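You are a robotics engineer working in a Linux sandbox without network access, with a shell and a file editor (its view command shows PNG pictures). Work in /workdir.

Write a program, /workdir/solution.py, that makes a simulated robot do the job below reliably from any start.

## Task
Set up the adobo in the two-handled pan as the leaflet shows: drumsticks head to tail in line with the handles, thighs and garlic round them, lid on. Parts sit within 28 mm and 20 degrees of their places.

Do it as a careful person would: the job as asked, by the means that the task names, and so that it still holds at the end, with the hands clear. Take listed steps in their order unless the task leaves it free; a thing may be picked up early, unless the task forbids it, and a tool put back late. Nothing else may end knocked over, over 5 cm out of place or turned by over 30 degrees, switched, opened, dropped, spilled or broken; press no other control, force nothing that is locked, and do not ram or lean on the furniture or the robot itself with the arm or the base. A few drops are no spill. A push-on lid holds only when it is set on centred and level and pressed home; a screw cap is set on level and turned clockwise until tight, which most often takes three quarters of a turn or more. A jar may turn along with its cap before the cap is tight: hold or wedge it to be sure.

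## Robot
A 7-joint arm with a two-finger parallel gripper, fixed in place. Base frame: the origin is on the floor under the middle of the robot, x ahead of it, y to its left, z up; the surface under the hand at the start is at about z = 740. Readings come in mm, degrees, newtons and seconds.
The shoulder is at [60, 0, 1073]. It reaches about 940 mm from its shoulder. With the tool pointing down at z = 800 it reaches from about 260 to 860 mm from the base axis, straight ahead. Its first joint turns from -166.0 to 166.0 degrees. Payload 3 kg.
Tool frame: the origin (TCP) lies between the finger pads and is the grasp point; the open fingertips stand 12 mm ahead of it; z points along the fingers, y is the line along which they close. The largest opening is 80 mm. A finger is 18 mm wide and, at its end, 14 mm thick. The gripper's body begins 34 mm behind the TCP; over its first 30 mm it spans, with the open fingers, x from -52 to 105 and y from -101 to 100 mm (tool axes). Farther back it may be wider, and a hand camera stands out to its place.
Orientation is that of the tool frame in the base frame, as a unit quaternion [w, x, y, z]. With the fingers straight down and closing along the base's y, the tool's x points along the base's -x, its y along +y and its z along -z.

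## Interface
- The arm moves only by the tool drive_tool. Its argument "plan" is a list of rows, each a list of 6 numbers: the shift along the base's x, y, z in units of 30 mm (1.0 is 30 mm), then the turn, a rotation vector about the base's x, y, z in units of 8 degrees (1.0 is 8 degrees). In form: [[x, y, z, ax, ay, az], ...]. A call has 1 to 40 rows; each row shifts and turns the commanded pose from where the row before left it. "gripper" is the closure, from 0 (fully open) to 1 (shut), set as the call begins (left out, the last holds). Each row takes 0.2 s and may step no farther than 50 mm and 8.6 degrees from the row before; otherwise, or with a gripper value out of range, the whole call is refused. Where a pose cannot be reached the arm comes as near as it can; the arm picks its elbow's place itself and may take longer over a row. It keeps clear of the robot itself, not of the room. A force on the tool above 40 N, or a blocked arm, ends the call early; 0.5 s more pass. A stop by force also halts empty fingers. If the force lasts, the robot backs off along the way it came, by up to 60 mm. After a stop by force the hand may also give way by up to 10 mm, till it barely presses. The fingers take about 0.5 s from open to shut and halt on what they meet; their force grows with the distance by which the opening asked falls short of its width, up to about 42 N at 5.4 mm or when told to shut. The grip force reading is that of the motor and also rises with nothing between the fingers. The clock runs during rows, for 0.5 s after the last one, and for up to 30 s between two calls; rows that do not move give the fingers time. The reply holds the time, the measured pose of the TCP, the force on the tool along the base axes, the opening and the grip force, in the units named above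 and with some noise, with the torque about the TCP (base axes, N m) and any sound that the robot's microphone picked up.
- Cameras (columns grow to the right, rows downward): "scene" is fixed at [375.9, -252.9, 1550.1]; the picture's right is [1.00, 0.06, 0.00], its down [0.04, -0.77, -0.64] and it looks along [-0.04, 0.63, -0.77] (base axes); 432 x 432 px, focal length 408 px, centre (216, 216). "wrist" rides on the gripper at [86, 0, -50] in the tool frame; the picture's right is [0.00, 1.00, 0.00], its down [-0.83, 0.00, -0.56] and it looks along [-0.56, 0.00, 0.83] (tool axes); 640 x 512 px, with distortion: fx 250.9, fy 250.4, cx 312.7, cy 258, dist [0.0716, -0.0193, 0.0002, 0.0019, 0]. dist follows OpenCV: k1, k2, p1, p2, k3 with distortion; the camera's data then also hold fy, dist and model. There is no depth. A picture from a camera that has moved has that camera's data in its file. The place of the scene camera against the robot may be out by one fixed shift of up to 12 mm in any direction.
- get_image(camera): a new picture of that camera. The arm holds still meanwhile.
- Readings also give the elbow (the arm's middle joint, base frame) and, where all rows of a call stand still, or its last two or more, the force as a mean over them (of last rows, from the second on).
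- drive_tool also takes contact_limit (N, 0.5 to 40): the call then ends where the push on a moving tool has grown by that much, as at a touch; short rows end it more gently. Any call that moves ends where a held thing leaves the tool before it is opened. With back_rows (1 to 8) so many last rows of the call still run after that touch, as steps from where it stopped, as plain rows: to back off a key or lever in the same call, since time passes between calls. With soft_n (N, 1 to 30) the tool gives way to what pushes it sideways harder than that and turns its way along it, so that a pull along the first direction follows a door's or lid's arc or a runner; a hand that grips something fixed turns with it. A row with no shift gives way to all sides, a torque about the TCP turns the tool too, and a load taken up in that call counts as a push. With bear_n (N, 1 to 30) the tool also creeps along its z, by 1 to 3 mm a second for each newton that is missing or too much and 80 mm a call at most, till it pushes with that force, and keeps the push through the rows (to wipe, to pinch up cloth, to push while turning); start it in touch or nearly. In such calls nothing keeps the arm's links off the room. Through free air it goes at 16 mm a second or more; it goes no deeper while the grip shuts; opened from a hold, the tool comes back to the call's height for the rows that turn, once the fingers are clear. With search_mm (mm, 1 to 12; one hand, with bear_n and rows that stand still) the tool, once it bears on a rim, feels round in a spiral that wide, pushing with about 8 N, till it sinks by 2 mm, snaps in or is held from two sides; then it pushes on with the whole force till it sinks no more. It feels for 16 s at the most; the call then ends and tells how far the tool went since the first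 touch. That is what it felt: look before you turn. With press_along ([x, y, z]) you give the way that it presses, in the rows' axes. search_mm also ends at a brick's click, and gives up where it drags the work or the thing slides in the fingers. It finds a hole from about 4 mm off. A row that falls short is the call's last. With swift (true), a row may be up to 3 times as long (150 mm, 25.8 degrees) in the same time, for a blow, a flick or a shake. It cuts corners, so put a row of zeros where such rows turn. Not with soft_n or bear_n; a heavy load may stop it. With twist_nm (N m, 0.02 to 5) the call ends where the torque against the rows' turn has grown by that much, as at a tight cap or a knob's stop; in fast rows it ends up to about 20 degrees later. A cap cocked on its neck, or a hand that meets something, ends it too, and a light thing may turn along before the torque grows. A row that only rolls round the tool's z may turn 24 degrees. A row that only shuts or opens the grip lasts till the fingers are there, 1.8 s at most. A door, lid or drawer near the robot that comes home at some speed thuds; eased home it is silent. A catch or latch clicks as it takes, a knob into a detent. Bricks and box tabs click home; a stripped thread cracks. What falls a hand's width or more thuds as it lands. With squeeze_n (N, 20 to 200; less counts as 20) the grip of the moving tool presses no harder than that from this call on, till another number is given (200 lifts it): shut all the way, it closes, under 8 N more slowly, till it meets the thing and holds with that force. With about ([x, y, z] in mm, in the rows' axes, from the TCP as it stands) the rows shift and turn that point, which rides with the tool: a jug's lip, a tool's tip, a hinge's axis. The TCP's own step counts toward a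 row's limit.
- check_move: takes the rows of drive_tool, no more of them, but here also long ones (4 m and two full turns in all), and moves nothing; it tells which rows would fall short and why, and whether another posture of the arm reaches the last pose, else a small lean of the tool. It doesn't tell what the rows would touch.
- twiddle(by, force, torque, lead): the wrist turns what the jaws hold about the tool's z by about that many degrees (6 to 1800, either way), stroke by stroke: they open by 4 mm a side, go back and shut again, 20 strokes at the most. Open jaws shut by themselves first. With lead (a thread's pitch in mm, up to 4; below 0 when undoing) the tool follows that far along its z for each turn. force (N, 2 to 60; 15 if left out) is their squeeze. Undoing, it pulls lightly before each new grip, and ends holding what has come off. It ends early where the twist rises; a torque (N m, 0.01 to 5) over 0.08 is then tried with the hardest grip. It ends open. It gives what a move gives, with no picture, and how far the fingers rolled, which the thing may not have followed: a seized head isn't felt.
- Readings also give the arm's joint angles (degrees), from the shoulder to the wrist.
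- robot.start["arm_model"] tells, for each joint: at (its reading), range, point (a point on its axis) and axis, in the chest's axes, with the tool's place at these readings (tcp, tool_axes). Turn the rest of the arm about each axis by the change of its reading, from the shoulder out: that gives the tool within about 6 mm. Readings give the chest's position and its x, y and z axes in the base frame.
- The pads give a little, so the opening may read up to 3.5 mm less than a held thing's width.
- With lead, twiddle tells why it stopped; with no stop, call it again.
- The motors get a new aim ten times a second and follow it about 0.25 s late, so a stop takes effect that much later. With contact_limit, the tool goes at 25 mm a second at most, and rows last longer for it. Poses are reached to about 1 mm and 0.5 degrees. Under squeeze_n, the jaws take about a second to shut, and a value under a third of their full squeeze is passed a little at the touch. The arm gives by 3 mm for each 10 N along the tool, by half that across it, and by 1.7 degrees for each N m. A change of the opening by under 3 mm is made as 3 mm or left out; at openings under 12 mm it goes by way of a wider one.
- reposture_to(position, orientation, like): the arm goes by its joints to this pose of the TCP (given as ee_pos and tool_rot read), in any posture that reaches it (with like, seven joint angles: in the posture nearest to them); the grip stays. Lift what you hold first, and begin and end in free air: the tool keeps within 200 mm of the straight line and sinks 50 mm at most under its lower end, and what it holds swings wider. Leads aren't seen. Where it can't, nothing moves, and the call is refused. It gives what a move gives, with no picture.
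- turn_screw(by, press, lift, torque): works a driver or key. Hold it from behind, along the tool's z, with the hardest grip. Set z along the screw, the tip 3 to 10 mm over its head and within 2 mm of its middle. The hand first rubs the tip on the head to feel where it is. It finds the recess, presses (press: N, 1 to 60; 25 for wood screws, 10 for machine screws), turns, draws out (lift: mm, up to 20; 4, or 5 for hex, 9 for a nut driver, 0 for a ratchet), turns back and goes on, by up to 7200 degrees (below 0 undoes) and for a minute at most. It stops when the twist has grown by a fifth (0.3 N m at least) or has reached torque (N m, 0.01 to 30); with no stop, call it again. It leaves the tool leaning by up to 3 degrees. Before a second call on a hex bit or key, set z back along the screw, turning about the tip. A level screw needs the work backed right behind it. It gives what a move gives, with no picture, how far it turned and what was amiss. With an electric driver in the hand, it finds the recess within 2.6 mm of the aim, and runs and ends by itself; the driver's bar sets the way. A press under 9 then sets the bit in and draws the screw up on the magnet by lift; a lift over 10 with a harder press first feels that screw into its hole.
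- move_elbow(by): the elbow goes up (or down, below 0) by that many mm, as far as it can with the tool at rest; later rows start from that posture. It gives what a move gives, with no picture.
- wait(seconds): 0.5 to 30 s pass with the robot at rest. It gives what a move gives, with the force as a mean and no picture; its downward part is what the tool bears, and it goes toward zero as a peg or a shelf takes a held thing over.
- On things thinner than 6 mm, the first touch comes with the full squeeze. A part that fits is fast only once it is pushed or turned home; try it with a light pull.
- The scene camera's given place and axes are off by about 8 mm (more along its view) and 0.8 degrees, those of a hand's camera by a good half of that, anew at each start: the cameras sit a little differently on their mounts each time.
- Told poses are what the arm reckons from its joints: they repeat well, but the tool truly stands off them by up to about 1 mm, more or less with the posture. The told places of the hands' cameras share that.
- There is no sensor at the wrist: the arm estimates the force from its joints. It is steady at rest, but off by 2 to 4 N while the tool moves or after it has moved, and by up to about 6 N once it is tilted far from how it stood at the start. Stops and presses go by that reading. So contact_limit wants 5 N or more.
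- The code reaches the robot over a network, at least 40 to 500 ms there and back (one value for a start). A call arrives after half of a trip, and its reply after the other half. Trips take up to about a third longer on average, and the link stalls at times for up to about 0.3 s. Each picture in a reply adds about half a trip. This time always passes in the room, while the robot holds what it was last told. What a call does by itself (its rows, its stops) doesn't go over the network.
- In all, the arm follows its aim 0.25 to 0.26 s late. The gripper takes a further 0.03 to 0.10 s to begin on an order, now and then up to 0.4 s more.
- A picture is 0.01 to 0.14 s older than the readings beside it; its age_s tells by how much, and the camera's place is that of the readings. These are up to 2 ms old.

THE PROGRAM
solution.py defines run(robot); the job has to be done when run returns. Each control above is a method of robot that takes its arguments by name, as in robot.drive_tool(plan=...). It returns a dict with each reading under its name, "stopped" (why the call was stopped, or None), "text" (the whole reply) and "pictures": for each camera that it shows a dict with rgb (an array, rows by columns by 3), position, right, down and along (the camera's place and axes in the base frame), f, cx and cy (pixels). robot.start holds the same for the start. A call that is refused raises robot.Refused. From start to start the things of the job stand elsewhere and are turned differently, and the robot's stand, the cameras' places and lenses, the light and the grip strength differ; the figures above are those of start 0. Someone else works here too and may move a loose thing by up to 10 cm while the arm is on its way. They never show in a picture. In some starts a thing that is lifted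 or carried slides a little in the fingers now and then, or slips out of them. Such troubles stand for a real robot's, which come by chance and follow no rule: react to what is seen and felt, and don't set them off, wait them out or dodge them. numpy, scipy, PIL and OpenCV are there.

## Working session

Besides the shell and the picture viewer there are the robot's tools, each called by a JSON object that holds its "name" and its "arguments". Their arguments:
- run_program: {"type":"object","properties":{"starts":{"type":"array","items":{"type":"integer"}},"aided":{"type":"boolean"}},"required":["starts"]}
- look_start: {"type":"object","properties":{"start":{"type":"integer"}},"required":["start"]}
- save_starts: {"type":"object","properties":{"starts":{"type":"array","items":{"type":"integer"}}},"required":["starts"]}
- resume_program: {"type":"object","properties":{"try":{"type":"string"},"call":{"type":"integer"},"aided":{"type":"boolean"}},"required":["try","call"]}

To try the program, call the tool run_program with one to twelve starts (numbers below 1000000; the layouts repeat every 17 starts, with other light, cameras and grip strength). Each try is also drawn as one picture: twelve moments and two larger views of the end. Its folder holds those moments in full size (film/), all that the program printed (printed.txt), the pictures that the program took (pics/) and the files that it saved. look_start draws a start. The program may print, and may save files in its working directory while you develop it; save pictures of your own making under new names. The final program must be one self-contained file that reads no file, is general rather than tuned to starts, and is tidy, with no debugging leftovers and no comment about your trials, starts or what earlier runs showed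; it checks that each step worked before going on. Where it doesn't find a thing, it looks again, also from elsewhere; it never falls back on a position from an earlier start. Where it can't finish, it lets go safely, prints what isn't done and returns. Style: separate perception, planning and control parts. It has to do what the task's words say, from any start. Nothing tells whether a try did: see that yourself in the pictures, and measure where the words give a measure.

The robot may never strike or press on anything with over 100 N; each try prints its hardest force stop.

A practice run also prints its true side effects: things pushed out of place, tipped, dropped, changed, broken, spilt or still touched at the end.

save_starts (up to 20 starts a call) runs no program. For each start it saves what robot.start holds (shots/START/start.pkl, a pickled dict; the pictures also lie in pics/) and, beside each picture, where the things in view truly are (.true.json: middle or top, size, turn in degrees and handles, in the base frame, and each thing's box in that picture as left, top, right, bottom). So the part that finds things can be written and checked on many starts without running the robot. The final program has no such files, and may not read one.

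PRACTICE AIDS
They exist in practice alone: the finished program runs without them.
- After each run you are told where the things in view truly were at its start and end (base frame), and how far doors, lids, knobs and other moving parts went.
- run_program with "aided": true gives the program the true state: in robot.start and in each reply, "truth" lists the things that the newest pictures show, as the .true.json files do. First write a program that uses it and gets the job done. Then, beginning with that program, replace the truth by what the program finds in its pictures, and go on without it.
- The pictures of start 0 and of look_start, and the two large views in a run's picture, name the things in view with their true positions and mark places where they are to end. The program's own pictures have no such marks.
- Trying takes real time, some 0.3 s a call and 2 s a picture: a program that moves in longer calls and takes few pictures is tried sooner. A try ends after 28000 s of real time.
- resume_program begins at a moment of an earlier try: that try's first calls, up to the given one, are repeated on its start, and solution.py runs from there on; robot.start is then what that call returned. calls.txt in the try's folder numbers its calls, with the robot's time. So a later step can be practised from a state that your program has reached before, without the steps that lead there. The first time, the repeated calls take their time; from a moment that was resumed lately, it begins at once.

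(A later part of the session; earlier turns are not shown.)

```bash
cd /workdir; cat src/35_cookware.py src/40_pieces.py src/45_scene.py
```

```text
# ======================================================================================
# Perception: the pan, the lid and where the food lies
# ======================================================================================

def _edges(shade, blur, faint):
    """Edges in a picture of log brightness, as complex numbers: the angle is twice the edge's normal,
    and the length nears 1 where the slope is well over `faint`."""
    channels = cv2.GaussianBlur(np.dstack([shade.mean(-1), 2 * (shade[..., 0] - shade[..., 2])]), (0, 0), blur)
    slope = np.gradient(channels, axis=1) + 1j * np.gradient(channels, axis=0)
    return (slope ** 2).sum(-1) / ((np.abs(slope) ** 2).sum(-1) + faint ** 2)


def _edge_field(view, grid, z, blur=0.8):
    """Edges of the view laid on a level plane, and which cells are seen."""
    shade = np.log(cv2.GaussianBlur(view.rgb.astype(np.float32), (0, 0), 0.8) + 12)
    flat, seen = view.sample(grid.points(z), shade)
    return seen * _edges(flat, blur, 0.03 * np.sqrt(grid.cell * 0.8 / blur)), seen


def _ring_scores(view, grid, z, radii):
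    """For each cell, how much of a level ring round it shows as an edge (0 to 1)."""
    edges, seen = _edge_field(view, grid, z)
    reach = int(max(radii) / grid.cell) + 2
    x, y = np.meshgrid(*[np.arange(-reach, reach + 1.0)] * 2)
    ring = sum(np.maximum(0, 1 - np.abs(np.hypot(x, y) - radius / grid.cell)) for radius in radii)
    ring /= ring.sum()
    shown = fftconvolve(edges, ring * np.exp(-2j * np.arctan2(y, x)), "same").real
    return shown / np.maximum(fftconvolve(seen, ring, "same"), 0.5)


def _best_cell(grid, scores, within=np.inf):
    """Middle of the highest peak that lies `within` mm of the grid's centre, and its height."""
    scores = np.where(grid.distance_to(grid.centre) <= within, scores, 0.0)
    best = np.unravel_index(scores.argmax(), scores.shape)
    near = grid.distance_to((grid.x[best], grid.y[best])) <= 3 * grid.cell
    weights = near * np.maximum(scores - 0.8 * scores[best], 0) + 1e-12 * near
    return np.array([np.average(grid.x, weights=weights), np.average(grid.y, weights=weights), 0.0]), scores[best]


def _rim_scores(view, grid):
    return _ring_scores(view, grid, RIM_Z, (PAN_INNER_RADIUS, PAN_OUTER_RADIUS))


def _lid_scores(view, grid, foot_z):
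    return (0.6 * _ring_scores(view, grid, foot_z + LID_FLANGE, (LID_RADIUS - 10.0, LID_RADIUS))
            + 0.4 * _ring_scores(view, grid, foot_z + LID_HEIGHT - 1.0, (KNOB_RADIUS,)))


def _spot(views, scorer, least):
    grid = Grid(SHOULDER, 1080.0, 3.0)
    centre, score = _best_cell(grid, np.max([scorer(view, grid) for view in views], 0))
    return centre if score > least else None


def spot_pan(views):
    """Rough place of the pan in any of the views, or None."""
    return _spot(views, _rim_scores, 0.6)


def spot_lid(views):
    """Rough place of the lid on the table in any of the views, or None."""
    return _spot(views, lambda view, grid: _lid_scores(view, grid, TABLE_Z), 0.55)


def spot_food(views, pan_centre):
    """Places that look like mottled orange things on a white ground, the likeliest first."""
    grid = Grid(pan_centre, 700.0, 3.0)
    total = np.zeros(grid.x.shape)
    for view in views:
        rgb = cv2.GaussianBlur(view.rgb.astype(np.float32), (0, 0), 0.7)
        shade = np.log(rgb.mean(-1) + 12)
        mottle = cv2.blur(np.abs(shade - cv2.GaussianBlur(shade, (0, 0), 2.0)), (5, 5))
        orange = cv2.erode((warmth(rgb) > 0.15).astype(np.float32), disc(2))
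        white = (np.abs(warmth(rgb)) < 0.1) & (shade > np.median(shade))
        marks, seen = view.sample(grid.points(FLOOR_Z + 20), np.dstack([orange * (mottle > 0.05), white]))
        marks = marks * seen[..., None]
        total = np.maximum(total, cv2.GaussianBlur(marks[..., 0], (0, 0), 22) * cv2.GaussianBlur(marks[..., 1], (0, 0), 22))
    total *= (grid.distance_to(SHOULDER) < 900.0) & (grid.distance_to(pan_centre) > PAN_OUTER_RADIUS)
    places = []
    while len(places) < 3 and total.max() > 1e-3:
        places.append(_best_cell(grid, total)[0])
        total *= grid.distance_to(places[-1]) > 220.0
    return places


def locate_rim(views, near):
    """Centre of the pan's rim within 130 mm of a point, or None."""
    grid = Grid(near, 290.0, 1.25)
    centre, score = _best_cell(grid, np.mean([_rim_scores(view, grid) for view in views], 0), 130.0)
    return centre if score > 0.4 else None


def pan_has_moved(view, pan):
    """Whether a picture from low over the pan shows its rim somewhere else than it was."""
    grid = Grid(pan.p, 290.0, 1.25)
    scores = _rim_scores(view, grid)
    return _best_cell(grid, scores, 130.0)[1] > _best_cell(grid, scores, 5.0)[1] + 0.1


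def locate_lid(views, near, foot_z):
    """Centre of a level lid whose foot is at that height, within 130 mm of a point, or None."""
    grid = Grid(near, 290.0, 1.25)
    centre, score = _best_cell(grid, np.mean([_lid_scores(view, grid, foot_z) for view in views], 0), 130.0)
    return centre if score > 0.5 else None


def _outline_scores(grid, edges, outline, normals, centres, yaws):
    """How well an outline (complex points with their normals' angles) lies on the edges, by centre and yaw."""
    placed = centres[:, :2] @ (1, 1j) + (outline * np.exp(1j * np.radians(yaws))[:, None])[..., None]
    found = grid.lookup(edges, np.stack([placed.real, placed.imag], -1), 0.0)
    return (found * np.exp(-2j * np.radians(normals + yaws[:, None]))[..., None]).real.mean(1).T


def locate_pan(views, guess):
    """The pan's frame, with y along the handles and roughly as in the guessed frame, or None."""
    centre = locate_rim(views, guess.p)
    if centre is None:
        return None
    bar = [(x, HANDLE_REACH - 5 + edge, 90.0) for x in range(-28, 29, 4) for edge in (-5, 5)]
    legs = [(side * 37.5 + edge, y, 0.0) for side in (-1, 1) for y in range(156, 171, 3) for edge in (-5, 5)]
    x, y, normal = np.array(bar + legs).T
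    yaws = yaw_of(guess.R[:, 0]) + np.arange(-90.0, 90.0, 0.5)
    grid = Grid(centre, 200.0, 1.25)
    edges = np.mean([_edge_field(view, grid, HANDLE_Z)[0] for view in views], 0)
    scores = _outline_scores(grid, edges, np.r_[x + 1j * y, -x - 1j * y], np.r_[normal, normal], centre[None], yaws)[0]
    scores = ndimage.gaussian_filter1d(scores, 2.0, mode="wrap")
    rivals = scores[np.abs(wrap(2 * (yaws - yaws[scores.argmax()]))) > 70.0]
    if scores.max() < rivals.max() + 0.1:
        return None
    return Pose(centre, turn("z", yaws[scores.argmax()]))


def locate_tray(views, near):
    """The tray's frame, with y along its long side, if it lies within some 140 mm of a point; else None."""
    grid = Grid(near, 360.0, 1.25)
    centre, yaw, score = at_height(near, 0.0), 0.0, 0.0
    for reach, cell, swing, step in ((140.0, 7.0, 90.0, 3.0), (7.0, 1.0, 3.0, 0.25)):
        edges, seen = map(sum, zip(*(_edge_field(view, grid, TRAY_RIM_Z, 0.4 * cell + 0.6) for view in views)))
        centres, yaws = Grid(centre, reach, cell).points(0.0).reshape(-1, 3), yaw + np.arange(-swing, swing, step)
        scores = _outline_scores(grid, edges / np.maximum(seen, 1), *tray_outline(0.0, 24.0), centres, yaws)
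        best = np.unravel_index(scores.argmax(), scores.shape)
        centre, yaw, score = centres[best[0]], yaws[best[1]], scores[best]
    return Pose(centre, turn("z", yaw)) if score > 0.5 else None


# ======================================================================================
# Perception: the pieces of food
# ======================================================================================

def _grain(view, neutral):
    """The fine light and dark pattern of the chicken in a picture, and zero elsewhere."""
    rgb = cv2.GaussianBlur(view.rgb.astype(np.float32), (0, 0), 1.1)
    meat = (cv2.GaussianBlur(warmth(rgb), (0, 0), 1.5) > neutral + 0.07).astype(np.float32)
    meat = cv2.erode(cv2.morphologyEx(meat, cv2.MORPH_CLOSE, disc(2)), disc(1))
    shade = np.log(rgb[..., 1] + 12)
    around = cv2.GaussianBlur(shade * meat, (0, 0), 4.0) / (cv2.GaussianBlur(meat, (0, 0), 4.0) + 1e-3)
    return ((shade - around) * meat).clip(-0.3, 0.3)


def _streaks(view):
    """Thin lines in a picture, as vectors whose angle is twice that of the line's normal."""
    shade = cv2.GaussianBlur(np.log(view.rgb.mean(-1, dtype=np.float32) + 12), (0, 0), 0.9)
    xx, yy, xy = (cv2.Sobel(shade, -1, *order, scale=0.25) for order in ((2, 0), (0, 2), (1, 1)))
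    line = cv2.GaussianBlur(np.dstack([xx * xx - yy * yy, 2 * xy * (xx + yy), xx * xx + yy * yy + 2 * xy * xy]), (0, 0), 1.0)
    return line[..., :2] / (line[..., 2:] + 0.004 ** 2)


@dataclass
class Looks:
    """What this room's light and camera make of things: the warmth of the white tray, and the
    grain on the upper side of each kind of chicken."""
    neutral: float
    patterns: dict = field(default_factory=dict)

    @classmethod
    def of_tray(cls, scan):
        colours = scan.colour[scan.in_view & (scan.height < FLOOR_Z + 7.0)]
        palest = colours[colours.min(1) >= np.percentile(colours.min(1), 80)]
        return cls(float(np.clip(np.median(warmth(palest)), -0.04, 0.08)))


class PieceFitter:
    """Fits the known shapes to one scan. Many poses are handled at once, as arrays R and p."""

    LEAST_MATCH = 0.45

    def __init__(self, scan, looks):
        self.scan, self.grid, self.patterns = scan, scan.grid, looks.patterns
        tint = cv2.GaussianBlur(warmth(scan.colour), (0, 0), 1.0) - looks.neutral
        self.height = cv2.GaussianBlur(ndimage.median_filter(scan.height, 3), (0, 0), 0.7)
        meat = ndimage.binary_closing(tint > 0.075, disc(2))
        raised = self.height > FLOOR_Z + 7.0
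        self.patches = {DRUMSTICK: meat & raised, THIGH: meat & raised, GARLIC: (tint < 0.11) & raised}
        self.outside = {}
        for shape, patch in self.patches.items():
            distance = cv2.GaussianBlur(ndimage.distance_transform_edt(~patch), (0, 0), 1.0)
            self.outside[shape] = np.dstack([distance * self.grid.cell, *np.gradient(distance)[::-1]])
        self.grains = [_grain(view, looks.neutral) for view in scan.views]
        self.streaks = [_streaks(view) for view in scan.views]
        self.random = np.random.default_rng(0)

    def pieces(self):
        """The pieces that the scan shows, the surest first."""
        fits = [self._fit(shape, top) for shape in self.patches for top in self._tops(shape)]
        pieces = []
        for _, piece in sorted(fits, key=lambda fit: -fit[0]):
            if piece.match > self.LEAST_MATCH and all(max(piece.overlap(p), p.overlap(piece)) < 0.2 for p in pieces):
                pieces.append(piece)
        return pieces

    def learn_patterns(self, pieces):
        """Keeps the grain of the chicken that lies right side up."""
        for shape in (DRUMSTICK, THIGH):
            poses = [piece.pose for piece in pieces if piece.shape is shape and piece.tilt < 15.0 and piece.match > 0.7]
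            if poses and shape not in self.patterns:
                grain, weight = self._grain_at(shape, np.array([q.R for q in poses]), np.array([q.p for q in poses]))
                self.patterns[shape] = np.average(grain, 0, weight) * np.minimum(3 * weight.max(0), 1)

    def _tops(self, shape):
        """Summits of the height map that have the shape's colour."""
        usable = self.patches[shape] & self.scan.in_view & (self.height < RIM_Z + 25.0)
        mound = cv2.GaussianBlur(np.where(usable, self.height - FLOOR_Z, 0.0), (0, 0), 3.5)
        solid = cv2.GaussianBlur((usable & self.scan.known).astype(float), (0, 0), 5.0)
        summits = (mound >= ndimage.maximum_filter(mound, footprint=disc(9))) & (mound > 17.0) & (solid > 0.3)
        cells = sorted(zip(*np.nonzero(summits)), key=lambda cell: -solid[cell])[:12]
        return [np.array([self.grid.x[cell], self.grid.y[cell], self.height[cell]]) for cell in cells]

    def _fit(self, shape, top):
        """The best pose of the shape with its crown near that summit, and how much that explains."""
        angles = np.array(list(product(range(0, 360, 20), (0,) if shape.standing else (0, 20, -20, 45, -45), shape.rolls)))
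        R, roll = Rotation.from_euler("ZYX", angles, degrees=True).as_matrix(), angles[:, 2]
        skin = shape.points[::4] @ R.transpose(0, 2, 1)
        crown = np.exp((skin[..., 2] - skin[..., 2].max(1, keepdims=True)) / 3.0)
        p = top - (skin * crown[..., None]).sum(1) / crown.sum(1)[:, None] - 2.0 * UP
        for keep, thinning, rounds, slack in ((20, 8, 3, 7.0), (18 if shape.standing else 4, 3, 7, 3.5)):
            best = self._best_of_each(roll, self._match(shape, R, p, 4, slack), keep)
            R, p, roll = R[best], p[best], roll[best]
            for _ in range(rounds):
                R, p = self._settle(shape, R, p, thinning, slack)
        match = self._match(shape, R, p, 1, 2.5)
        merit = match + 0.05 * (roll == 0) + (self._looks(shape, R, p) if shape.standing else 0.0)
        rivals = [k for k in self._best_of_each(roll, merit, 1) if match[k] > max(0.3, match.max() - 0.25)]
        merit, R, p = max([self._polish(shape, R[k], p[k]) for k in rivals] or [(0.0, R[0], p[0])], key=lambda f: f[0])
        match = float(self._match(shape, R[None], p[None], 1, 2.5)[0])
        return merit * len(shape.points), Piece(shape, Pose(p, R), match)

    @staticmethod
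    def _best_of_each(groups, merit, count):
        order = np.argsort(-merit)
        return np.concatenate([order[groups[order] == group][:count] for group in np.unique(groups)])

    def _polish(self, shape, R, p):
        """Random search near a pose for the best agreement in both shape and looks."""
        for spread in (1.5, 1.2, 0.8, 0.5):
            steps = np.vstack([np.zeros(6), self.random.normal(0, spread, (23, 6))])
            turns = steps[:, 3:] * ((5.0, 5.0, 0.0) if shape.standing else (4.0, 1.0, 1.2))
            Rs, ps = R @ from_rotvec(turns), p + steps[:, :3] * (1.0, 1.0, 0.5)
            merit = self._match(shape, Rs, ps, 2, 2.5) + self._looks(shape, Rs, ps) + 0.05 * (Rs[:, 2, 2] > 0.96)
            R, p = Rs[merit.argmax()], ps[merit.argmax()]
        return merit.max(), R, p

    def _compare(self, shape, R, p, thinning):
        """The skin's points and normals, their weights seen from above, whether their height is known,
        how far the scanned surface lies over them, and how far and which way they leave their colour."""
        points = shape.points[::thinning] @ R.transpose(0, 2, 1) + p[:, None]
        normals = shape.normals[::thinning] @ R.transpose(0, 2, 1)
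        row, column, inside = self.grid.index(points)
        facing = np.where(normals[..., 2] > 0.2, normals[..., 2], 0.0)
        facing *= (inside & self.scan.in_view[row, column]) / facing.sum(1, keepdims=True)
        gap = (self.height[row, column] - points[..., 2]) * np.maximum(normals[..., 2], 0.2)
        return points, normals, facing, self.scan.known[row, column], gap, self.outside[shape][row, column]

    def _match(self, shape, R, p, thinning, slack):
        """About 1 where the scan shows the whole upper side of the shape, 0 or less where it does not."""
        points, _, facing, known, gap, outside = self._compare(shape, R, p, thinning)
        close = np.exp(-0.5 * (gap / slack) ** 2)
        merit = np.where(known, close - (1 - close) * np.where(gap < 0, 1.0, 0.4), 0.5 * close)
        merit = np.where(outside[..., 0] > slack, np.where(gap > 3 * slack, -0.3, -1.0), merit)
        sunk = np.maximum(TABLE_Z - 1.0 - points[..., 2].min(1), 0.0)
        return (merit * facing).sum(1) - 0.03 * sunk

    def _settle(self, shape, R, p, thinning, slack):
        """One Gauss-Newton step toward the scanned heights and into the patch of the right colour.
        The turn about the shape's own x is held, as its form tells little about that."""
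        points, normals, facing, known, gap, outside = self._compare(shape, R, p, thinning)
        ways = np.concatenate([normals, np.dstack([outside[..., 1:], np.zeros_like(gap)])], 1)
        misses = np.concatenate([gap, -outside[..., 0]], 1)
        strays = (facing > 0) * (outside[..., 0] > 1) * facing.max(1, keepdims=True)
        weights = np.concatenate([facing * np.where(known, 1.0, 0.15), 0.5 * strays], 1)
        weights = weights / (1 + (misses / (1.5 * slack)) ** 2) ** 2
        slopes = np.concatenate([ways, np.cross(np.tile(points - p[:, None], (1, 2, 1)), ways) @ R], -1)
        weighted = (slopes * weights[..., None]).transpose(0, 2, 1)
        damping = np.diag([0.007] * 3 + ([1e6] * 3 if shape.standing else [1e6, 3.0, 3.0]))
        step = np.linalg.solve(weighted @ slopes + damping, weighted @ misses[..., None])[..., 0]
        return R @ Rotation.from_rotvec(step[:, 3:]).as_matrix(), p + step[:, :3]

    def _looks(self, shape, R, p):
        """A bonus where the garlic's streaks run toward its stem, or the chicken's grain is as learnt."""
        if shape.standing:
            return 0.6 * self._streaks_along(shape, R, p)
        if shape not in self.patterns:
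            return 0.0
        grain, weight = self._grain_at(shape, R, p)
        expected = 0.6 * self.patterns[shape]
        return 0.2 * (weight * expected * (2 * grain - expected)).sum(1) / (0.4 * (expected ** 2).sum())

    def _sights(self, shape, R, p, images):
        """For each view: the view, the skin's points, the image there, and how squarely it sees them."""
        points = shape.points @ R.transpose(0, 2, 1) + p[:, None]
        for view, image in zip(self.scan.views, images):
            values, seen = view.sample(points, image)
            sight = np.einsum("ni,nij->nj", view.camera.p - p, R)
            square = sight @ shape.normals.T / np.linalg.norm(sight, axis=1)[:, None]
            yield view, points, values, np.maximum(square - (0.7 if shape.standing else 0.35), 0.0) * seen

    def _grain_at(self, shape, R, p):
        total, weight = 0.0, 1e-6
        for _, _, values, share in self._sights(shape, R, p, self.grains):
            total, weight = total + values * share, weight + share
        return total / weight, weight / len(self.grains)

    def _streaks_along(self, shape, R, p):
        meridians = np.cross(shape.normals, np.cross(UP, shape.points))
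        meridians = meridians / np.linalg.norm(meridians, axis=1)[:, None] @ R.transpose(0, 2, 1)
        total, weight = 0.0, 1e-6
        for view, points, values, share in self._sights(shape, R, p, self.streaks):
            run = view.project(points + meridians) - view.project(points)
            angle = 2 * np.arctan2(run[..., 1], run[..., 0])
            total = total - ((values[..., 0] * np.cos(angle) + values[..., 1] * np.sin(angle)) * share).sum(1)
            weight = weight + share.sum(1)
        return total / weight


def still_in_place(view, piece):
    """Whether a picture from close by shows the piece's outline where the piece is thought to be."""
    points, normals = piece.pose.apply(piece.shape.skin), piece.shape.skin_normals @ piece.pose.R.T
    sights = points - view.camera.p
    grazed = np.flatnonzero(np.abs((sights * normals).sum(1)) < 0.06 * np.linalg.norm(sights, axis=1))
    grazed = grazed[np.unique(np.rint(view.project(points[grazed]) / 4), axis=0, return_index=True)[1]]
    outward = (view.project(points[grazed] + normals[grazed]) - view.project(points[grazed])) @ (1, 1j)
    edges = _edges(np.log(view.rgb.astype(np.float32) + 12), 2.0, 0.012)
    shifts = Grid((0.0, 0.0), 12.0, 1.0)
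    found, seen = view.sample(points[grazed] + shifts.points(0.0).reshape(-1, 1, 3),
                              np.dstack([edges.real, edges.imag]).astype(np.float32))
    agreement = (found @ (1, 1j) * np.exp(-2j * np.angle(outward))).real * seen
    scores = (agreement.sum(1) / np.maximum(seen.sum(1), 0.3 * len(grazed))).reshape(shifts.x.shape)
    return _best_cell(shifts, scores, 3.5)[1] > max(0.42, scores.max() - 0.05)


def free_tray_spots(scan, looks, pieces, pan):
    """Points on the tray's floor that lie well inside its rim, the innermost first."""
    pale = (np.abs(warmth(scan.colour) - looks.neutral) < 0.06) & (scan.colour.mean(-1) > 70.0)
    floor = pale & scan.in_view & (scan.height < TRAY_RIM_Z + 4.0)
    for piece in pieces:
        floor |= ndimage.binary_dilation(np.isfinite(scan.grid.top_of(piece.points)), disc(7))
    floor &= scan.grid.distance_to(pan.p) > PAN_OUTER_RADIUS + 10.0
    inside = ndimage.distance_transform_edt(np.pad(ndimage.binary_fill_holes(floor), 1))[1:-1, 1:-1] * scan.grid.cell
    inside, points = inside[::16, ::16], scan.grid.points(0.0)[::16, ::16]
    return list(points[inside > 50.0][np.argsort(-inside[inside > 50.0])])


def _pan_points():
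    """Points on the pan's wall and handles, in its own frame."""
    ring = np.array([heading(angle) for angle in np.arange(0.0, 360.0, 1.5)])
    levels = [(np.interp(z, (FLOOR_Z, RIM_Z), (PAN_FLOOR_RADIUS, PAN_INNER_RADIUS)), z)
              for z in np.linspace(FLOOR_Z, RIM_Z, 12)] + [(PAN_OUTER_RADIUS, RIM_Z)]
    handles = [(x, side * y, HANDLE_Z + 6.0) for x in range(-42, 43, 6) for side in (-1, 1)
               for y in np.linspace(PAN_OUTER_RADIUS, HANDLE_REACH, 6)]
    return np.vstack([radius * ring + z * UP for radius, z in levels] + [handles])


class Scene:
    """What is known of the table: the pan, the pieces of food and whatever else stands up from it."""

    PAN_POINTS = _pan_points()
    TRUSTED_RADIUS = 190.0

    def __init__(self, pan, tray):
        self.pan, self.tray = pan, tray
        self.looks = None
        self.pieces = []
        self.others = np.zeros((0, 3))
        self.tray_spots = []

    def in_pan(self, point):
        return level_distance(point, self.pan.p) < PAN_OUTER_RADIUS

    def move_pan(self, pan):
        """Takes a new place for the pan; what lay in it has to be seen anew."""
        self.pieces = [piece for piece in self.pieces if not self.in_pan(piece.pose.p)]
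        self.pan = pan

    def absorb(self, views, centre):
        """Replaces what is known of the pan's inside, or of the table round `centre`, by a new scan."""
        scan = Scan(views, centre, self.pan)
        self.looks = self.looks or Looks.of_tray(scan)
        fitter = PieceFitter(scan, self.looks)
        found = fitter.pieces()
        fitter.learn_patterns(found)

        def shown(piece):
            if self.in_pan(piece.pose.p) != self.in_pan(centre):
                return False
            return scan.grid.lookup(scan.in_view, piece.points, False).mean() > 0.85

        fresh = [piece.settled() for piece in found if shown(piece)]
        self.pieces = fresh + [old for old in self.pieces if not shown(old) and all(old.overlap(p) < 0.1 for p in fresh)]
        self._note_others(scan, found)
        if level_distance(centre, self.tray) < 40.0:
            self.tray_spots = free_tray_spots(scan, self.looks, fresh, self.pan)

    def _note_others(self, scan, pieces):
        """Keeps the tall things of a scan that are neither the pan nor a known piece."""
        tall = ndimage.binary_opening(scan.known & (scan.height > TRAY_RIM_Z + 9.0), disc(2))
        tall &= np.abs(scan.grid.distance_to(self.pan.p) - PAN_INNER_RADIUS) > 25.0
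        for piece in pieces + self.pieces:
            tall &= ~ndimage.binary_dilation(np.isfinite(scan.grid.top_of(piece.points)), disc(10))
        kept = self.others[~scan.grid.lookup(scan.in_view, self.others, False)]
        self.others = np.vstack([kept, scan.grid.points(scan.height)[::3, ::3][tall[::3, ::3]]])

    def forget(self, piece):
        self.pieces = [other for other in self.pieces if other is not piece]

    def obstacles(self, near, without, reach=190.0):
        """Points of everything but one piece that lie within `reach` of a place."""
        points = np.vstack([self.pan.apply(self.PAN_POINTS), self.others]
                           + [piece.points for piece in self.pieces if piece is not without])
        return points[(np.linalg.norm(points[:, :2] - near[:2], axis=1) < reach) & (points[:, 2] > FLOOR_Z + 4.0)]

    def filled(self, within):
        """The piece in each slot that has one, to within the share of the tolerance given by slot."""
        return {slot: piece for slot, piece in product(LEAFLET, self.pieces)
                if piece.shape is slot.shape and slot.misfit(piece, self.pan) < within[slot]}

    def missing(self):
        """The shapes of which fewer pieces are known than the leaflet shows."""
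        return [shape for shape in SHAPES
                if sum(piece.shape is shape for piece in self.pieces) < sum(slot.shape is shape for slot in LEAFLET)]
```

```bash
cd /workdir; cat src/50_viewplan.py src/55_plan.py src/57_choose.py
```

```text
# ======================================================================================
# Planning: where to look from and what the arm reaches
# ======================================================================================

SURVEY_BEARINGS = ((-10.0, 35.0, 80.0), (120.0, 58.0, 12.0, -50.0, -90.0))


def survey_pose(bearing):
    return Pose(SHOULDER + 490.0 * heading(bearing) + 1080.0 * UP, hand_axes(bearing, -5.0))


def viewpoint(target, height=310.0, offset=(0.0, 0.0), yaw_offset=0.0, slant=0.0):
    """Tool pose that shows the target in the part of the picture that the fingers leave free.
    The camera stands `height` over the floor of the pan and `offset` ahead of and beside its usual
    place; `yaw_offset` and `slant` swing it round the target."""
    bearing, reach = azimuth(target), level_distance(target, SHOULDER)
    stand = float(np.clip(reach, 370.0, 550.0))
    lean = from_rotvec(-np.degrees(np.arctan2(reach - stand, height)) * heading(bearing + 90))
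    axes = lean @ hand_axes(bearing + yaw_offset, slant - 26.0)
    camera = (SHOULDER + (stand + offset[0]) * heading(bearing) + offset[1] * heading(bearing + 90)
              - height * np.tan(np.radians(slant)) * heading(bearing + yaw_offset))
    return Pose(at_height(camera, FLOOR_Z + height) - axes @ CAMERA_IN_TOOL, axes)


def scan_viewpoints(target, height=315.0, yaw_offset=0.0):
    """Three views side by side, for stereo."""
    return [viewpoint(target, height, height * np.array(offset), yaw_offset)
            for offset in ((-0.11, 0.0), (0.13, -0.14), (0.13, 0.14))]


def calibration_viewpoints(target):
    """Views of one spot that differ in turn and tilt, as the camera's calibration needs."""
    target = SHOULDER + min(level_distance(target, SHOULDER), 600.0) * heading(azimuth(target))
    return [viewpoint(target, 260.0, (-20.0, 0.0), yaw_offset, 24.0) for yaw_offset in (80.0, -60.0)]


def wrist_angles(pose):
    """How far the wrist is from the shoulder, and how far it is bent from the line of the forearm."""
    upper_arm, forearm, fingers = 326.6, 392.7, pose.R[:, 2]
    flange = pose.p - 207.0 * fingers - (SHOULDER + SHOULDER_Z * UP)
    outward = flange - (flange @ fingers) * fingers
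    wrist = flange - 88.0 * outward / np.linalg.norm(outward)
    span = np.linalg.norm(wrist)
    fold = np.arccos(np.clip((forearm ** 2 + span ** 2 - upper_arm ** 2) / (2 * forearm * span), -1, 1))
    forearm_lean = 77.9 + np.degrees(np.arcsin(wrist[2] / span) - fold)
    finger_lean = np.degrees(np.arctan2(fingers @ heading(yaw_of(wrist)), -fingers[2]))
    return span, forearm_lean - finger_lean


def in_reach(pose):
    """Whether the arm gets there with its wrist clear of its stops and of the stretched pose."""
    span, bend = wrist_angles(pose)
    least_bend = -12.0 if pose.R[2, 2] < -0.999 else 12.0
    return span < 706.0 and bend > least_bend and abs(hand_angles(pose)[0] - azimuth(pose.p) - 45.0) < 145.0


def search_places(scene, last_seen):
    """Yields places at which to look for a lost piece, each with a turn of the camera."""
    for yaw_offset in (0.0, 50.0):
        yield scene.tray, yaw_offset
        yield scene.pan.p, yaw_offset
    ring = [centre + 270.0 * heading(azimuth(centre) + angle)
            for centre in (scene.tray, scene.pan.p) for angle in range(30, 360, 60)]
    seen = [scene.tray, scene.pan.p]
    for place in sorted(ring, key=lambda place: level_distance(place, last_seen)):
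        if 250.0 < level_distance(place, SHOULDER) < 880.0 and min(level_distance(place, other) for other in seen) > 170.0:
            seen.append(place)
            yield place, 0.0


# ======================================================================================
# Planning: how to take a piece and how to let it go
# ======================================================================================

FINGER_HALF_WIDTH = 9.0
FINGER_TIP = 12.0
RELEASE_GAP = 3.5                   # each finger moves this far off a piece to let it go
CLEAR_Z = RIM_Z + 12.0              # nothing that the hand passes over is higher
BODY_CORNERS = np.array([(x, side * y, z) for side in (-1, 1) for x, y, z in (
    (-22, 101, -34), (22, 101, -34), (-32, 101, -64), (32, 101, -64), (-32, 101, -95), (32, 101, -95),
    (106, 22, -34), (106, 22, -75), (-52, 45, -48), (-60, 45, -200))], float)


def _finger_thickness(z):
    return np.interp(z, (-22.0, -6.0), (26.5, 14.0))


def _finger_corners(opening):
    return np.array([(x, side * (opening / 2 + _finger_thickness(z)), z) for side in (-1, 1)
                     for x in (-FINGER_HALF_WIDTH, FINGER_HALF_WIDTH) for z in (FINGER_TIP, -22.0)])


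def _finger_clearance(points, opening):
    """Least distance from the fingers to points in the tool frame, over the last axis but one."""
    x, y, z = np.abs(points[..., 0]), np.abs(points[..., 1]) - opening / 2, points[..., 2]
    return np.maximum.reduce([x - FINGER_HALF_WIDTH, -y - RELEASE_GAP, y - _finger_thickness(z),
                              z - FINGER_TIP]).min(-1, initial=99.0)


def _body_clearance(points):
    """The same for the hand's body, its camera, and the bracket and plug between them."""
    x, y, z = points[..., 0], np.abs(points[..., 1]), points[..., 2]
    palm = np.maximum.reduce([np.abs(x) - np.interp(z, (-64.0, -34.0), (32.0, 22.0)), y - 101.0, z + 34.0])
    camera = np.maximum.reduce([np.abs(x - 86.0) - 20.0, y - 22.0, z + 34.0])
    between = np.maximum.reduce([np.abs(x - 10.0) - 62.0, y - 45.0, z + 48.0])
    return np.minimum.reduce([palm, camera, between]).min(-1, initial=99.0)


def _floor_clearance(pose, opening):
    return min(pose.apply(_finger_corners(opening))[:, 2].min() - FLOOR_Z,
               pose.apply(BODY_CORNERS)[:, 2].min() - TRAY_RIM_Z)


def _tightness(clearance):
    """Cost of passing this close to something."""
    return 0.4 * np.maximum(4.0 - clearance, 0.0) ** 2


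@dataclass
class Grip:
    pose: Pose                      # of the tool as the fingers begin to close
    opening: float
    width: float                    # of the piece between the pads
    held: Pose                      # of the piece in the tool frame, once the fingers have closed
    cost: float


@dataclass
class Goal:
    """Where a piece may be set down: `aims` are (cost, point, yaw or None), `leans` are the hand's
    (pitch, roll), and `worst_tilt` is how far from right side up the piece may be let go."""
    aims: list
    leans: list
    worst_tilt: float
    tilt_cost: float


@dataclass
class Transfer:
    """The hand's poses for moving one piece, in the order in which it passes them."""
    piece: Piece
    grip: Grip
    hover: Pose
    near: Pose
    lifted: Pose
    over: Pose
    entry: Pose
    release: Pose
    cost: float


def slot_goal(slot, pan):
    shifts = ((0, 0), (3, 0), (-3, 0), (0, 3), (0, -3), (7, 0), (-7, 0), (0, 7), (0, -7), (13, 0), (-13, 0), (0, 13), (0, -13))
    yaw = None if slot.shape.standing else yaw_of(pan.R[:, 0]) + slot.yaw
    aims = [(np.hypot(*shift) / 5.0, pan.apply((*np.add(slot.aim, shift), 0.0)), yaw) for shift in shifts]
    return Goal(aims, list(product((0, 10, -10, 20, -20, 30, -30), (0, 5, -5, 10, -10, 16, -16))), 24.0, 0.08)


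def tray_goal(spots, worst_tilt):
    """Anywhere on the tray, as nearly right side up as the hand can turn it."""
    aims = [(0.1 * rank, spot, None) for rank, spot in enumerate(spots[:24])]
    return Goal(aims, list(product(range(-60, 61, 15), (0, 15, -15, 25, -25, 35, -35, 45, -45))), worst_tilt, 0.25)


class TransferPlanner:
    """Searches grips and releases for one piece, the cheapest first."""

    DROPS = np.array([1.5, 4, 7, 10, 13, 16, 19, 22, 25, 28, 31, 34, 37, 40, 44, 48, 52])

    def __init__(self, scene, piece, goal, failures):
        self.scene, self.piece, self.goal, self.failures = scene, piece, goal, failures
        self.skin = piece.points
        self.skin_normals = piece.shape.normals @ piece.pose.R.T
        self.balance = piece.pose.apply(piece.shape.balance)
        self.around = scene.obstacles(piece.pose.p, piece)
        self.beside = scene.obstacles(piece.pose.p, piece, 100.0)
        self.around_aims = [scene.obstacles(point, piece, 150.0) for _, point, _ in goal.aims]
        self.lean_axes = np.array([hand_axes(0.0, *lean) for lean in goal.leans])

    def best(self, to_beat=np.inf):
        """The best of a few good transfers, or None if none costs less than `to_beat`."""
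        best, found = None, 0
        for bound, grip in islice(self._grips(), 60):
            if found >= 6 or bound > to_beat:
                break
            for candidate in (grip, self._turned_round(grip)):
                release = self._release(candidate) if in_reach(candidate.pose) else None
                found += release is not None
                if release and candidate.cost + release[1] < to_beat:
                    best = self._path(candidate, *release)
                    to_beat = best.cost
        return best

    def _lean_costs(self, up):
        """For each of the goal's leans, the cost of letting go with the piece's top along `up` of the tool."""
        tilts = np.degrees(np.arccos((self.lean_axes[:, 2] @ up).clip(-1, 1)))
        costs = self.goal.tilt_cost * tilts + 0.02 * np.abs(self.goal.leans).sum(1)
        return np.where(tilts <= self.goal.worst_tilt, costs, np.inf)

    def _grips(self):
        """Yields the best grip for each attitude of the hand, with a lower bound of the whole cost, rising."""
        standing, top = self.piece.shape.standing, self.piece.pose.R[:, 2]
        attitudes = []
        for skew, pitch, roll in product(range(0, 180, 15) if standing else (0, 7, -7, 14, -14),
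                                         (0, 10, -10, 20, -20, 32, -32, 45, -45), (0, 7, -7, 13, -13, 19, -19)):
            R = hand_axes(yaw_of(self.piece.pose.R[:, 2 if standing else 0]) + skew, pitch, roll)
            own = 0.05 * abs(pitch) + 0.12 * abs(roll) + (0.0 if standing else 0.1 * abs(skew))
            up = R.T @ top
            attitudes.append((own + min(self._lean_costs(up).min(), self._lean_costs(up * (-1, -1, 1)).min()), own, R))
        waiting = []
        for bound, own, R in sorted(attitudes, key=lambda attitude: attitude[0]) + [(np.inf, 0.0, None)]:
            while waiting and waiting[0][0] <= bound:
                yield waiting.pop(0)
            if bound == np.inf:
                return
            grip = self._best_grip(R)
            if grip:
                waiting.append((bound + grip.cost, replace(grip, cost=grip.cost + own)))
                waiting.sort(key=lambda entry: entry[0])

    def _best_grip(self, R):
        """The best place for the fingers with the hand in this attitude, or None."""
        skin, normals, beside = ((self.skin - self.balance) @ R, self.skin_normals @ R, (self.beside - self.balance) @ R)
        best = None
        for x in (0, 4, -4) if self.piece.shape.standing else range(-32, 33, 4):
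            slab = np.abs(skin[:, 0] - x) < FINGER_HALF_WIDTH
            lane = beside[np.abs(beside[:, 0] - x) < FINGER_HALF_WIDTH + 2.0]
            for z in skin[slab, 2].mean() - np.array([1.0, 4.0, 7.0, 10.0, 13.0]) if slab.sum() > 50 else ():
                grip = self._try_grip(R, x, z, skin[slab], normals[slab], lane, best.cost if best else np.inf)
                best = grip or best
        return best

    def _try_grip(self, R, x, z, skin, normals, lane, to_beat):
        """A grip with the TCP at x and z from the piece's balance point, if it costs less than `to_beat`."""
        padded = skin[:, 2] - z < FINGER_TIP - 3.0
        lane = lane[lane[:, 2] - z < FINGER_TIP + 2.0]
        cost, faces, gaps = (x / 14.0) ** 2, [], []
        if padded.sum() < 20:
            return None
        for side in (1, -1):
            out = np.where(padded, side * skin[:, 1], -np.inf)
            touch = out > out.max() - 1.0
            normal = normals[touch].mean(0)
            slant = np.degrees(np.arctan2(np.hypot(normal[0], min(normal[2], 0.0)), side * normal[1]))
            near_tip = max(skin[touch, 2].mean() - z - 3.0, 0.0)
            outer = lane[side * lane[:, 1] > out.max() - 3.0]
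            room = (side * outer[:, 1] - _finger_thickness(outer[:, 2] - z)).min(initial=99.0) - out.max()
            if slant > 32.0 or room < -2.0:
                return None
            cost += (slant / 16.0) ** 2 + (near_tip / 4.0) ** 2 + _tightness(room / 2)
            faces.append(side * out.max())
            gaps.append(float(np.clip(room / 2, 1.5, 8.0)))
        width, middle = faces[0] - faces[1], (faces[0] + faces[1]) / 2
        opening = width + sum(gaps)
        pose = Pose(self.balance + R @ (x, middle + (gaps[0] - gaps[1]) / 2, z), R)
        cost += self._failure_cost(pose)
        if cost >= to_beat or opening > FULL_OPENING or _floor_clearance(pose, opening) < 2.0:
            return None
        around = pose.inverse().apply(np.vstack([self.around[::2], self.skin[::4]]))
        clearance = max(_body_clearance(around), _body_clearance(around * (-1, -1, 1)))
        cost += _tightness(clearance)
        if clearance < 1.0 or cost >= to_beat:
            return None
        closed = Pose(self.balance + R @ (x, middle, z), R)
        return Grip(pose, opening, width, closed.inverse() @ self.piece.pose, cost)

    @staticmethod
    def _turned_round(grip):
        half_turn = Pose(np.zeros(3), turn("z", 180.0))
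        return replace(grip, pose=grip.pose @ half_turn, held=half_turn @ grip.held)

    def _release(self, grip):
        """The best pose to let go in, and its cost, or None."""
        if _body_clearance(grip.pose.inverse().apply(self.around)) < 1.0:
            return None
        lean_costs, options = self._lean_costs(grip.held.R[:, 2]), []
        for lean in np.argsort(lean_costs)[:14]:
            axes = self.lean_axes[lean]
            for index, (aim_cost, point, yaw) in enumerate(self.goal.aims):
                yaws = np.arange(0, 360, 15) + yaw_of(self.scene.pan.R[:, 0]) if yaw is None else [yaw - yaw_of(axes @ grip.held.R[:, 0])]
                for hand_yaw in yaws:
                    twist = abs(wrap(hand_yaw - azimuth(point) - 45.0)) + abs(hand_angles(grip.pose)[0] - azimuth(grip.pose.p) - 45.0)
                    options.append((lean_costs[lean] + aim_cost + 0.002 * twist, index, hand_yaw, lean))
        best, best_cost = None, np.inf
        for cost, index, hand_yaw, lean in sorted(options)[:400]:
            if cost >= best_cost:
                break
            pose, extra = self._lowest_release(grip, turn("z", hand_yaw) @ self.lean_axes[lean], index)
            if cost + extra < best_cost:
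                best, best_cost = pose, cost + extra
        return (best, best_cost) if best else None

    def _lowest_release(self, grip, R, index):
        """The height at which to let go over an aim, with the hand clear, and its cost."""
        shape, around = self.piece.shape, self.around_aims[index]
        piece = Pose(self.goal.aims[index][1], R @ grip.held.R)
        piece = piece.raised_to(FLOOR_Z - (shape.points @ piece.R[2]).min())
        tool = piece @ grip.held.inverse()
        if not in_reach(tool):
            return None, np.inf
        close = piece.inverse().apply(around)
        close = close[(np.abs(close) < np.abs(shape.points).max(0) + 4.0).all(1)]
        room = -shape.depth(close).max() if len(close) else 4.0
        if room < -3.0:
            return None, np.inf
        opening = grip.width + 2 * RELEASE_GAP
        local = tool.inverse().apply(around)
        lifts = self.DROPS[:, None, None] * R[2]
        fingers = _finger_clearance(local[np.abs(local[:, :2]).max(1) < 75.0] - lifts, opening)
        body = _body_clearance(local[local[:, 2] < -15.0][::2] - lifts)
        floor = _floor_clearance(tool, opening) + self.DROPS
        fall = self.DROPS + piece.apply(shape.balance)[2] - FLOOR_Z - shape.rest_height - shape.balance[2]
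        costs = 0.1 * fall + _tightness(fingers) + _tightness(body) + _tightness(floor) + 0.3 * _tightness(room)
        costs[np.minimum.reduce([fingers, body, floor]) < 1.0] = np.inf
        tool = tool.shifted(self.DROPS[costs.argmin()] * UP)
        return tool, costs.min() + self._failure_cost(tool)

    def _failure_cost(self, pose):
        """Keeps the hand from doing again just what has gone wrong."""
        return sum(3.0 for failed in self.failures if np.linalg.norm(failed.p - pose.p) < 5.0
                   and abs(failed.R[:, 1] @ pose.R[:, 1]) > 0.99)

    def _path(self, grip, release, cost):
        """Adds the poses that lead to the grip and from there over the rim to the release."""
        def backed_off(pose):
            return pose.shifted(-30.0 * pose.R[:, 2])

        def over(pose, attitudes, points, clear):
            lowest = min((points @ R[2]).min() for R in attitudes)
            return pose.raised_to(max(pose.p[2], clear - lowest))

        hand = np.vstack([BODY_CORNERS, _finger_corners(grip.opening)])
        loaded = np.vstack([hand, grip.held.apply(self.piece.shape.points)])
        swing = [hand_axes(*angles) for angles in np.linspace(hand_angles(grip.pose), hand_angles(release), 7)]
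        near, entry = backed_off(grip.pose), release.shifted(25.0 * UP)
        return Transfer(self.piece, grip, over(near, [near.R], hand, CLEAR_Z), near,
                        over(near, swing, loaded, CLEAR_Z + 10.0), over(entry, swing, loaded, CLEAR_Z + 10.0),
                        entry, release, grip.cost + cost)


def _cheapest(scene, options, failures):
    """The cheapest transfer for any of the (piece, goal) pairs, or None."""
    best = None
    for piece, goal in options:
        best = TransferPlanner(scene, piece, goal, failures).best(best.cost - 0.5 if best else np.inf) or best
    return best


def _to_tray(scene, piece, failures):
    """A transfer to the tray that leaves the piece right side up, or at least nearer to it."""
    worst_tilt = max(piece.tilt - 25.0, 30.0)
    return _cheapest(scene, [(piece, tray_goal(scene.tray_spots, worst_tilt))], failures)


def next_transfer(scene, filled, failures):
    """The next move toward the leaflet's layout and the slot that it is for, or None if there is none.
    Pieces that lie astray in the pan come first, from the top down; then the slots in their order."""
    open_slots = [slot for slot in LEAFLET if slot not in filled]
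    loose = sorted((piece for piece in scene.pieces if piece not in filled.values()), key=lambda piece: -piece.pose.p[2])
    for piece in (piece for piece in loose if scene.in_pan(piece.pose.p)):
        slots = [slot for slot in open_slots if slot.shape is piece.shape]
        for slot in sorted(slots, key=lambda slot: slot.misfit(piece, scene.pan)):
            transfer = _cheapest(scene, [(piece, slot_goal(slot, scene.pan))], failures)
            if transfer:
                return transfer, slot
        transfer = _to_tray(scene, piece, failures)
        if transfer:
            return transfer, None
    for slot in open_slots:
        pieces = sorted((piece for piece in loose if piece.shape is slot.shape and not scene.in_pan(piece.pose.p)),
                        key=lambda piece: (piece.tilt > 20.0, level_distance(piece.pose.p, SHOULDER)))
        transfer = _cheapest(scene, [(piece, slot_goal(slot, scene.pan)) for piece in pieces], failures)
        if transfer:
            return transfer, slot
        for piece in pieces:
            transfer = _to_tray(scene, piece, failures) if piece.tilt > 20.0 else None
            if transfer:
                return transfer, None
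    return None


# ======================================================================================
# Planning: the lid
# ======================================================================================

KNOB_GRIP_HEIGHT = LID_HEIGHT - 8.5     # of the TCP over the lid's foot
SEATED_FOOT_Z = RIM_Z - LID_FLANGE


def knob_grip(centre, foot_z):
    """Tool pose round the knob of a level lid; far out, the hand leans to gain reach."""
    lean = float(np.clip((level_distance(centre, SHOULDER) - 770.0) / 3.2, 0.0, 25.0))
    return Pose(at_height(centre, foot_z + KNOB_GRIP_HEIGHT), hand_axes(azimuth(centre), lean))


def lid_moved_to(grip, centre, target, rise):
    """Tool pose once a lid that was gripped at `centre` has swung round to `target` and risen."""
    swing = turn("z", azimuth(target) - azimuth(centre))
    return Pose(at_height(target, rise) + swing @ (grip.p - at_height(centre, 0.0)), swing @ grip.R)
```

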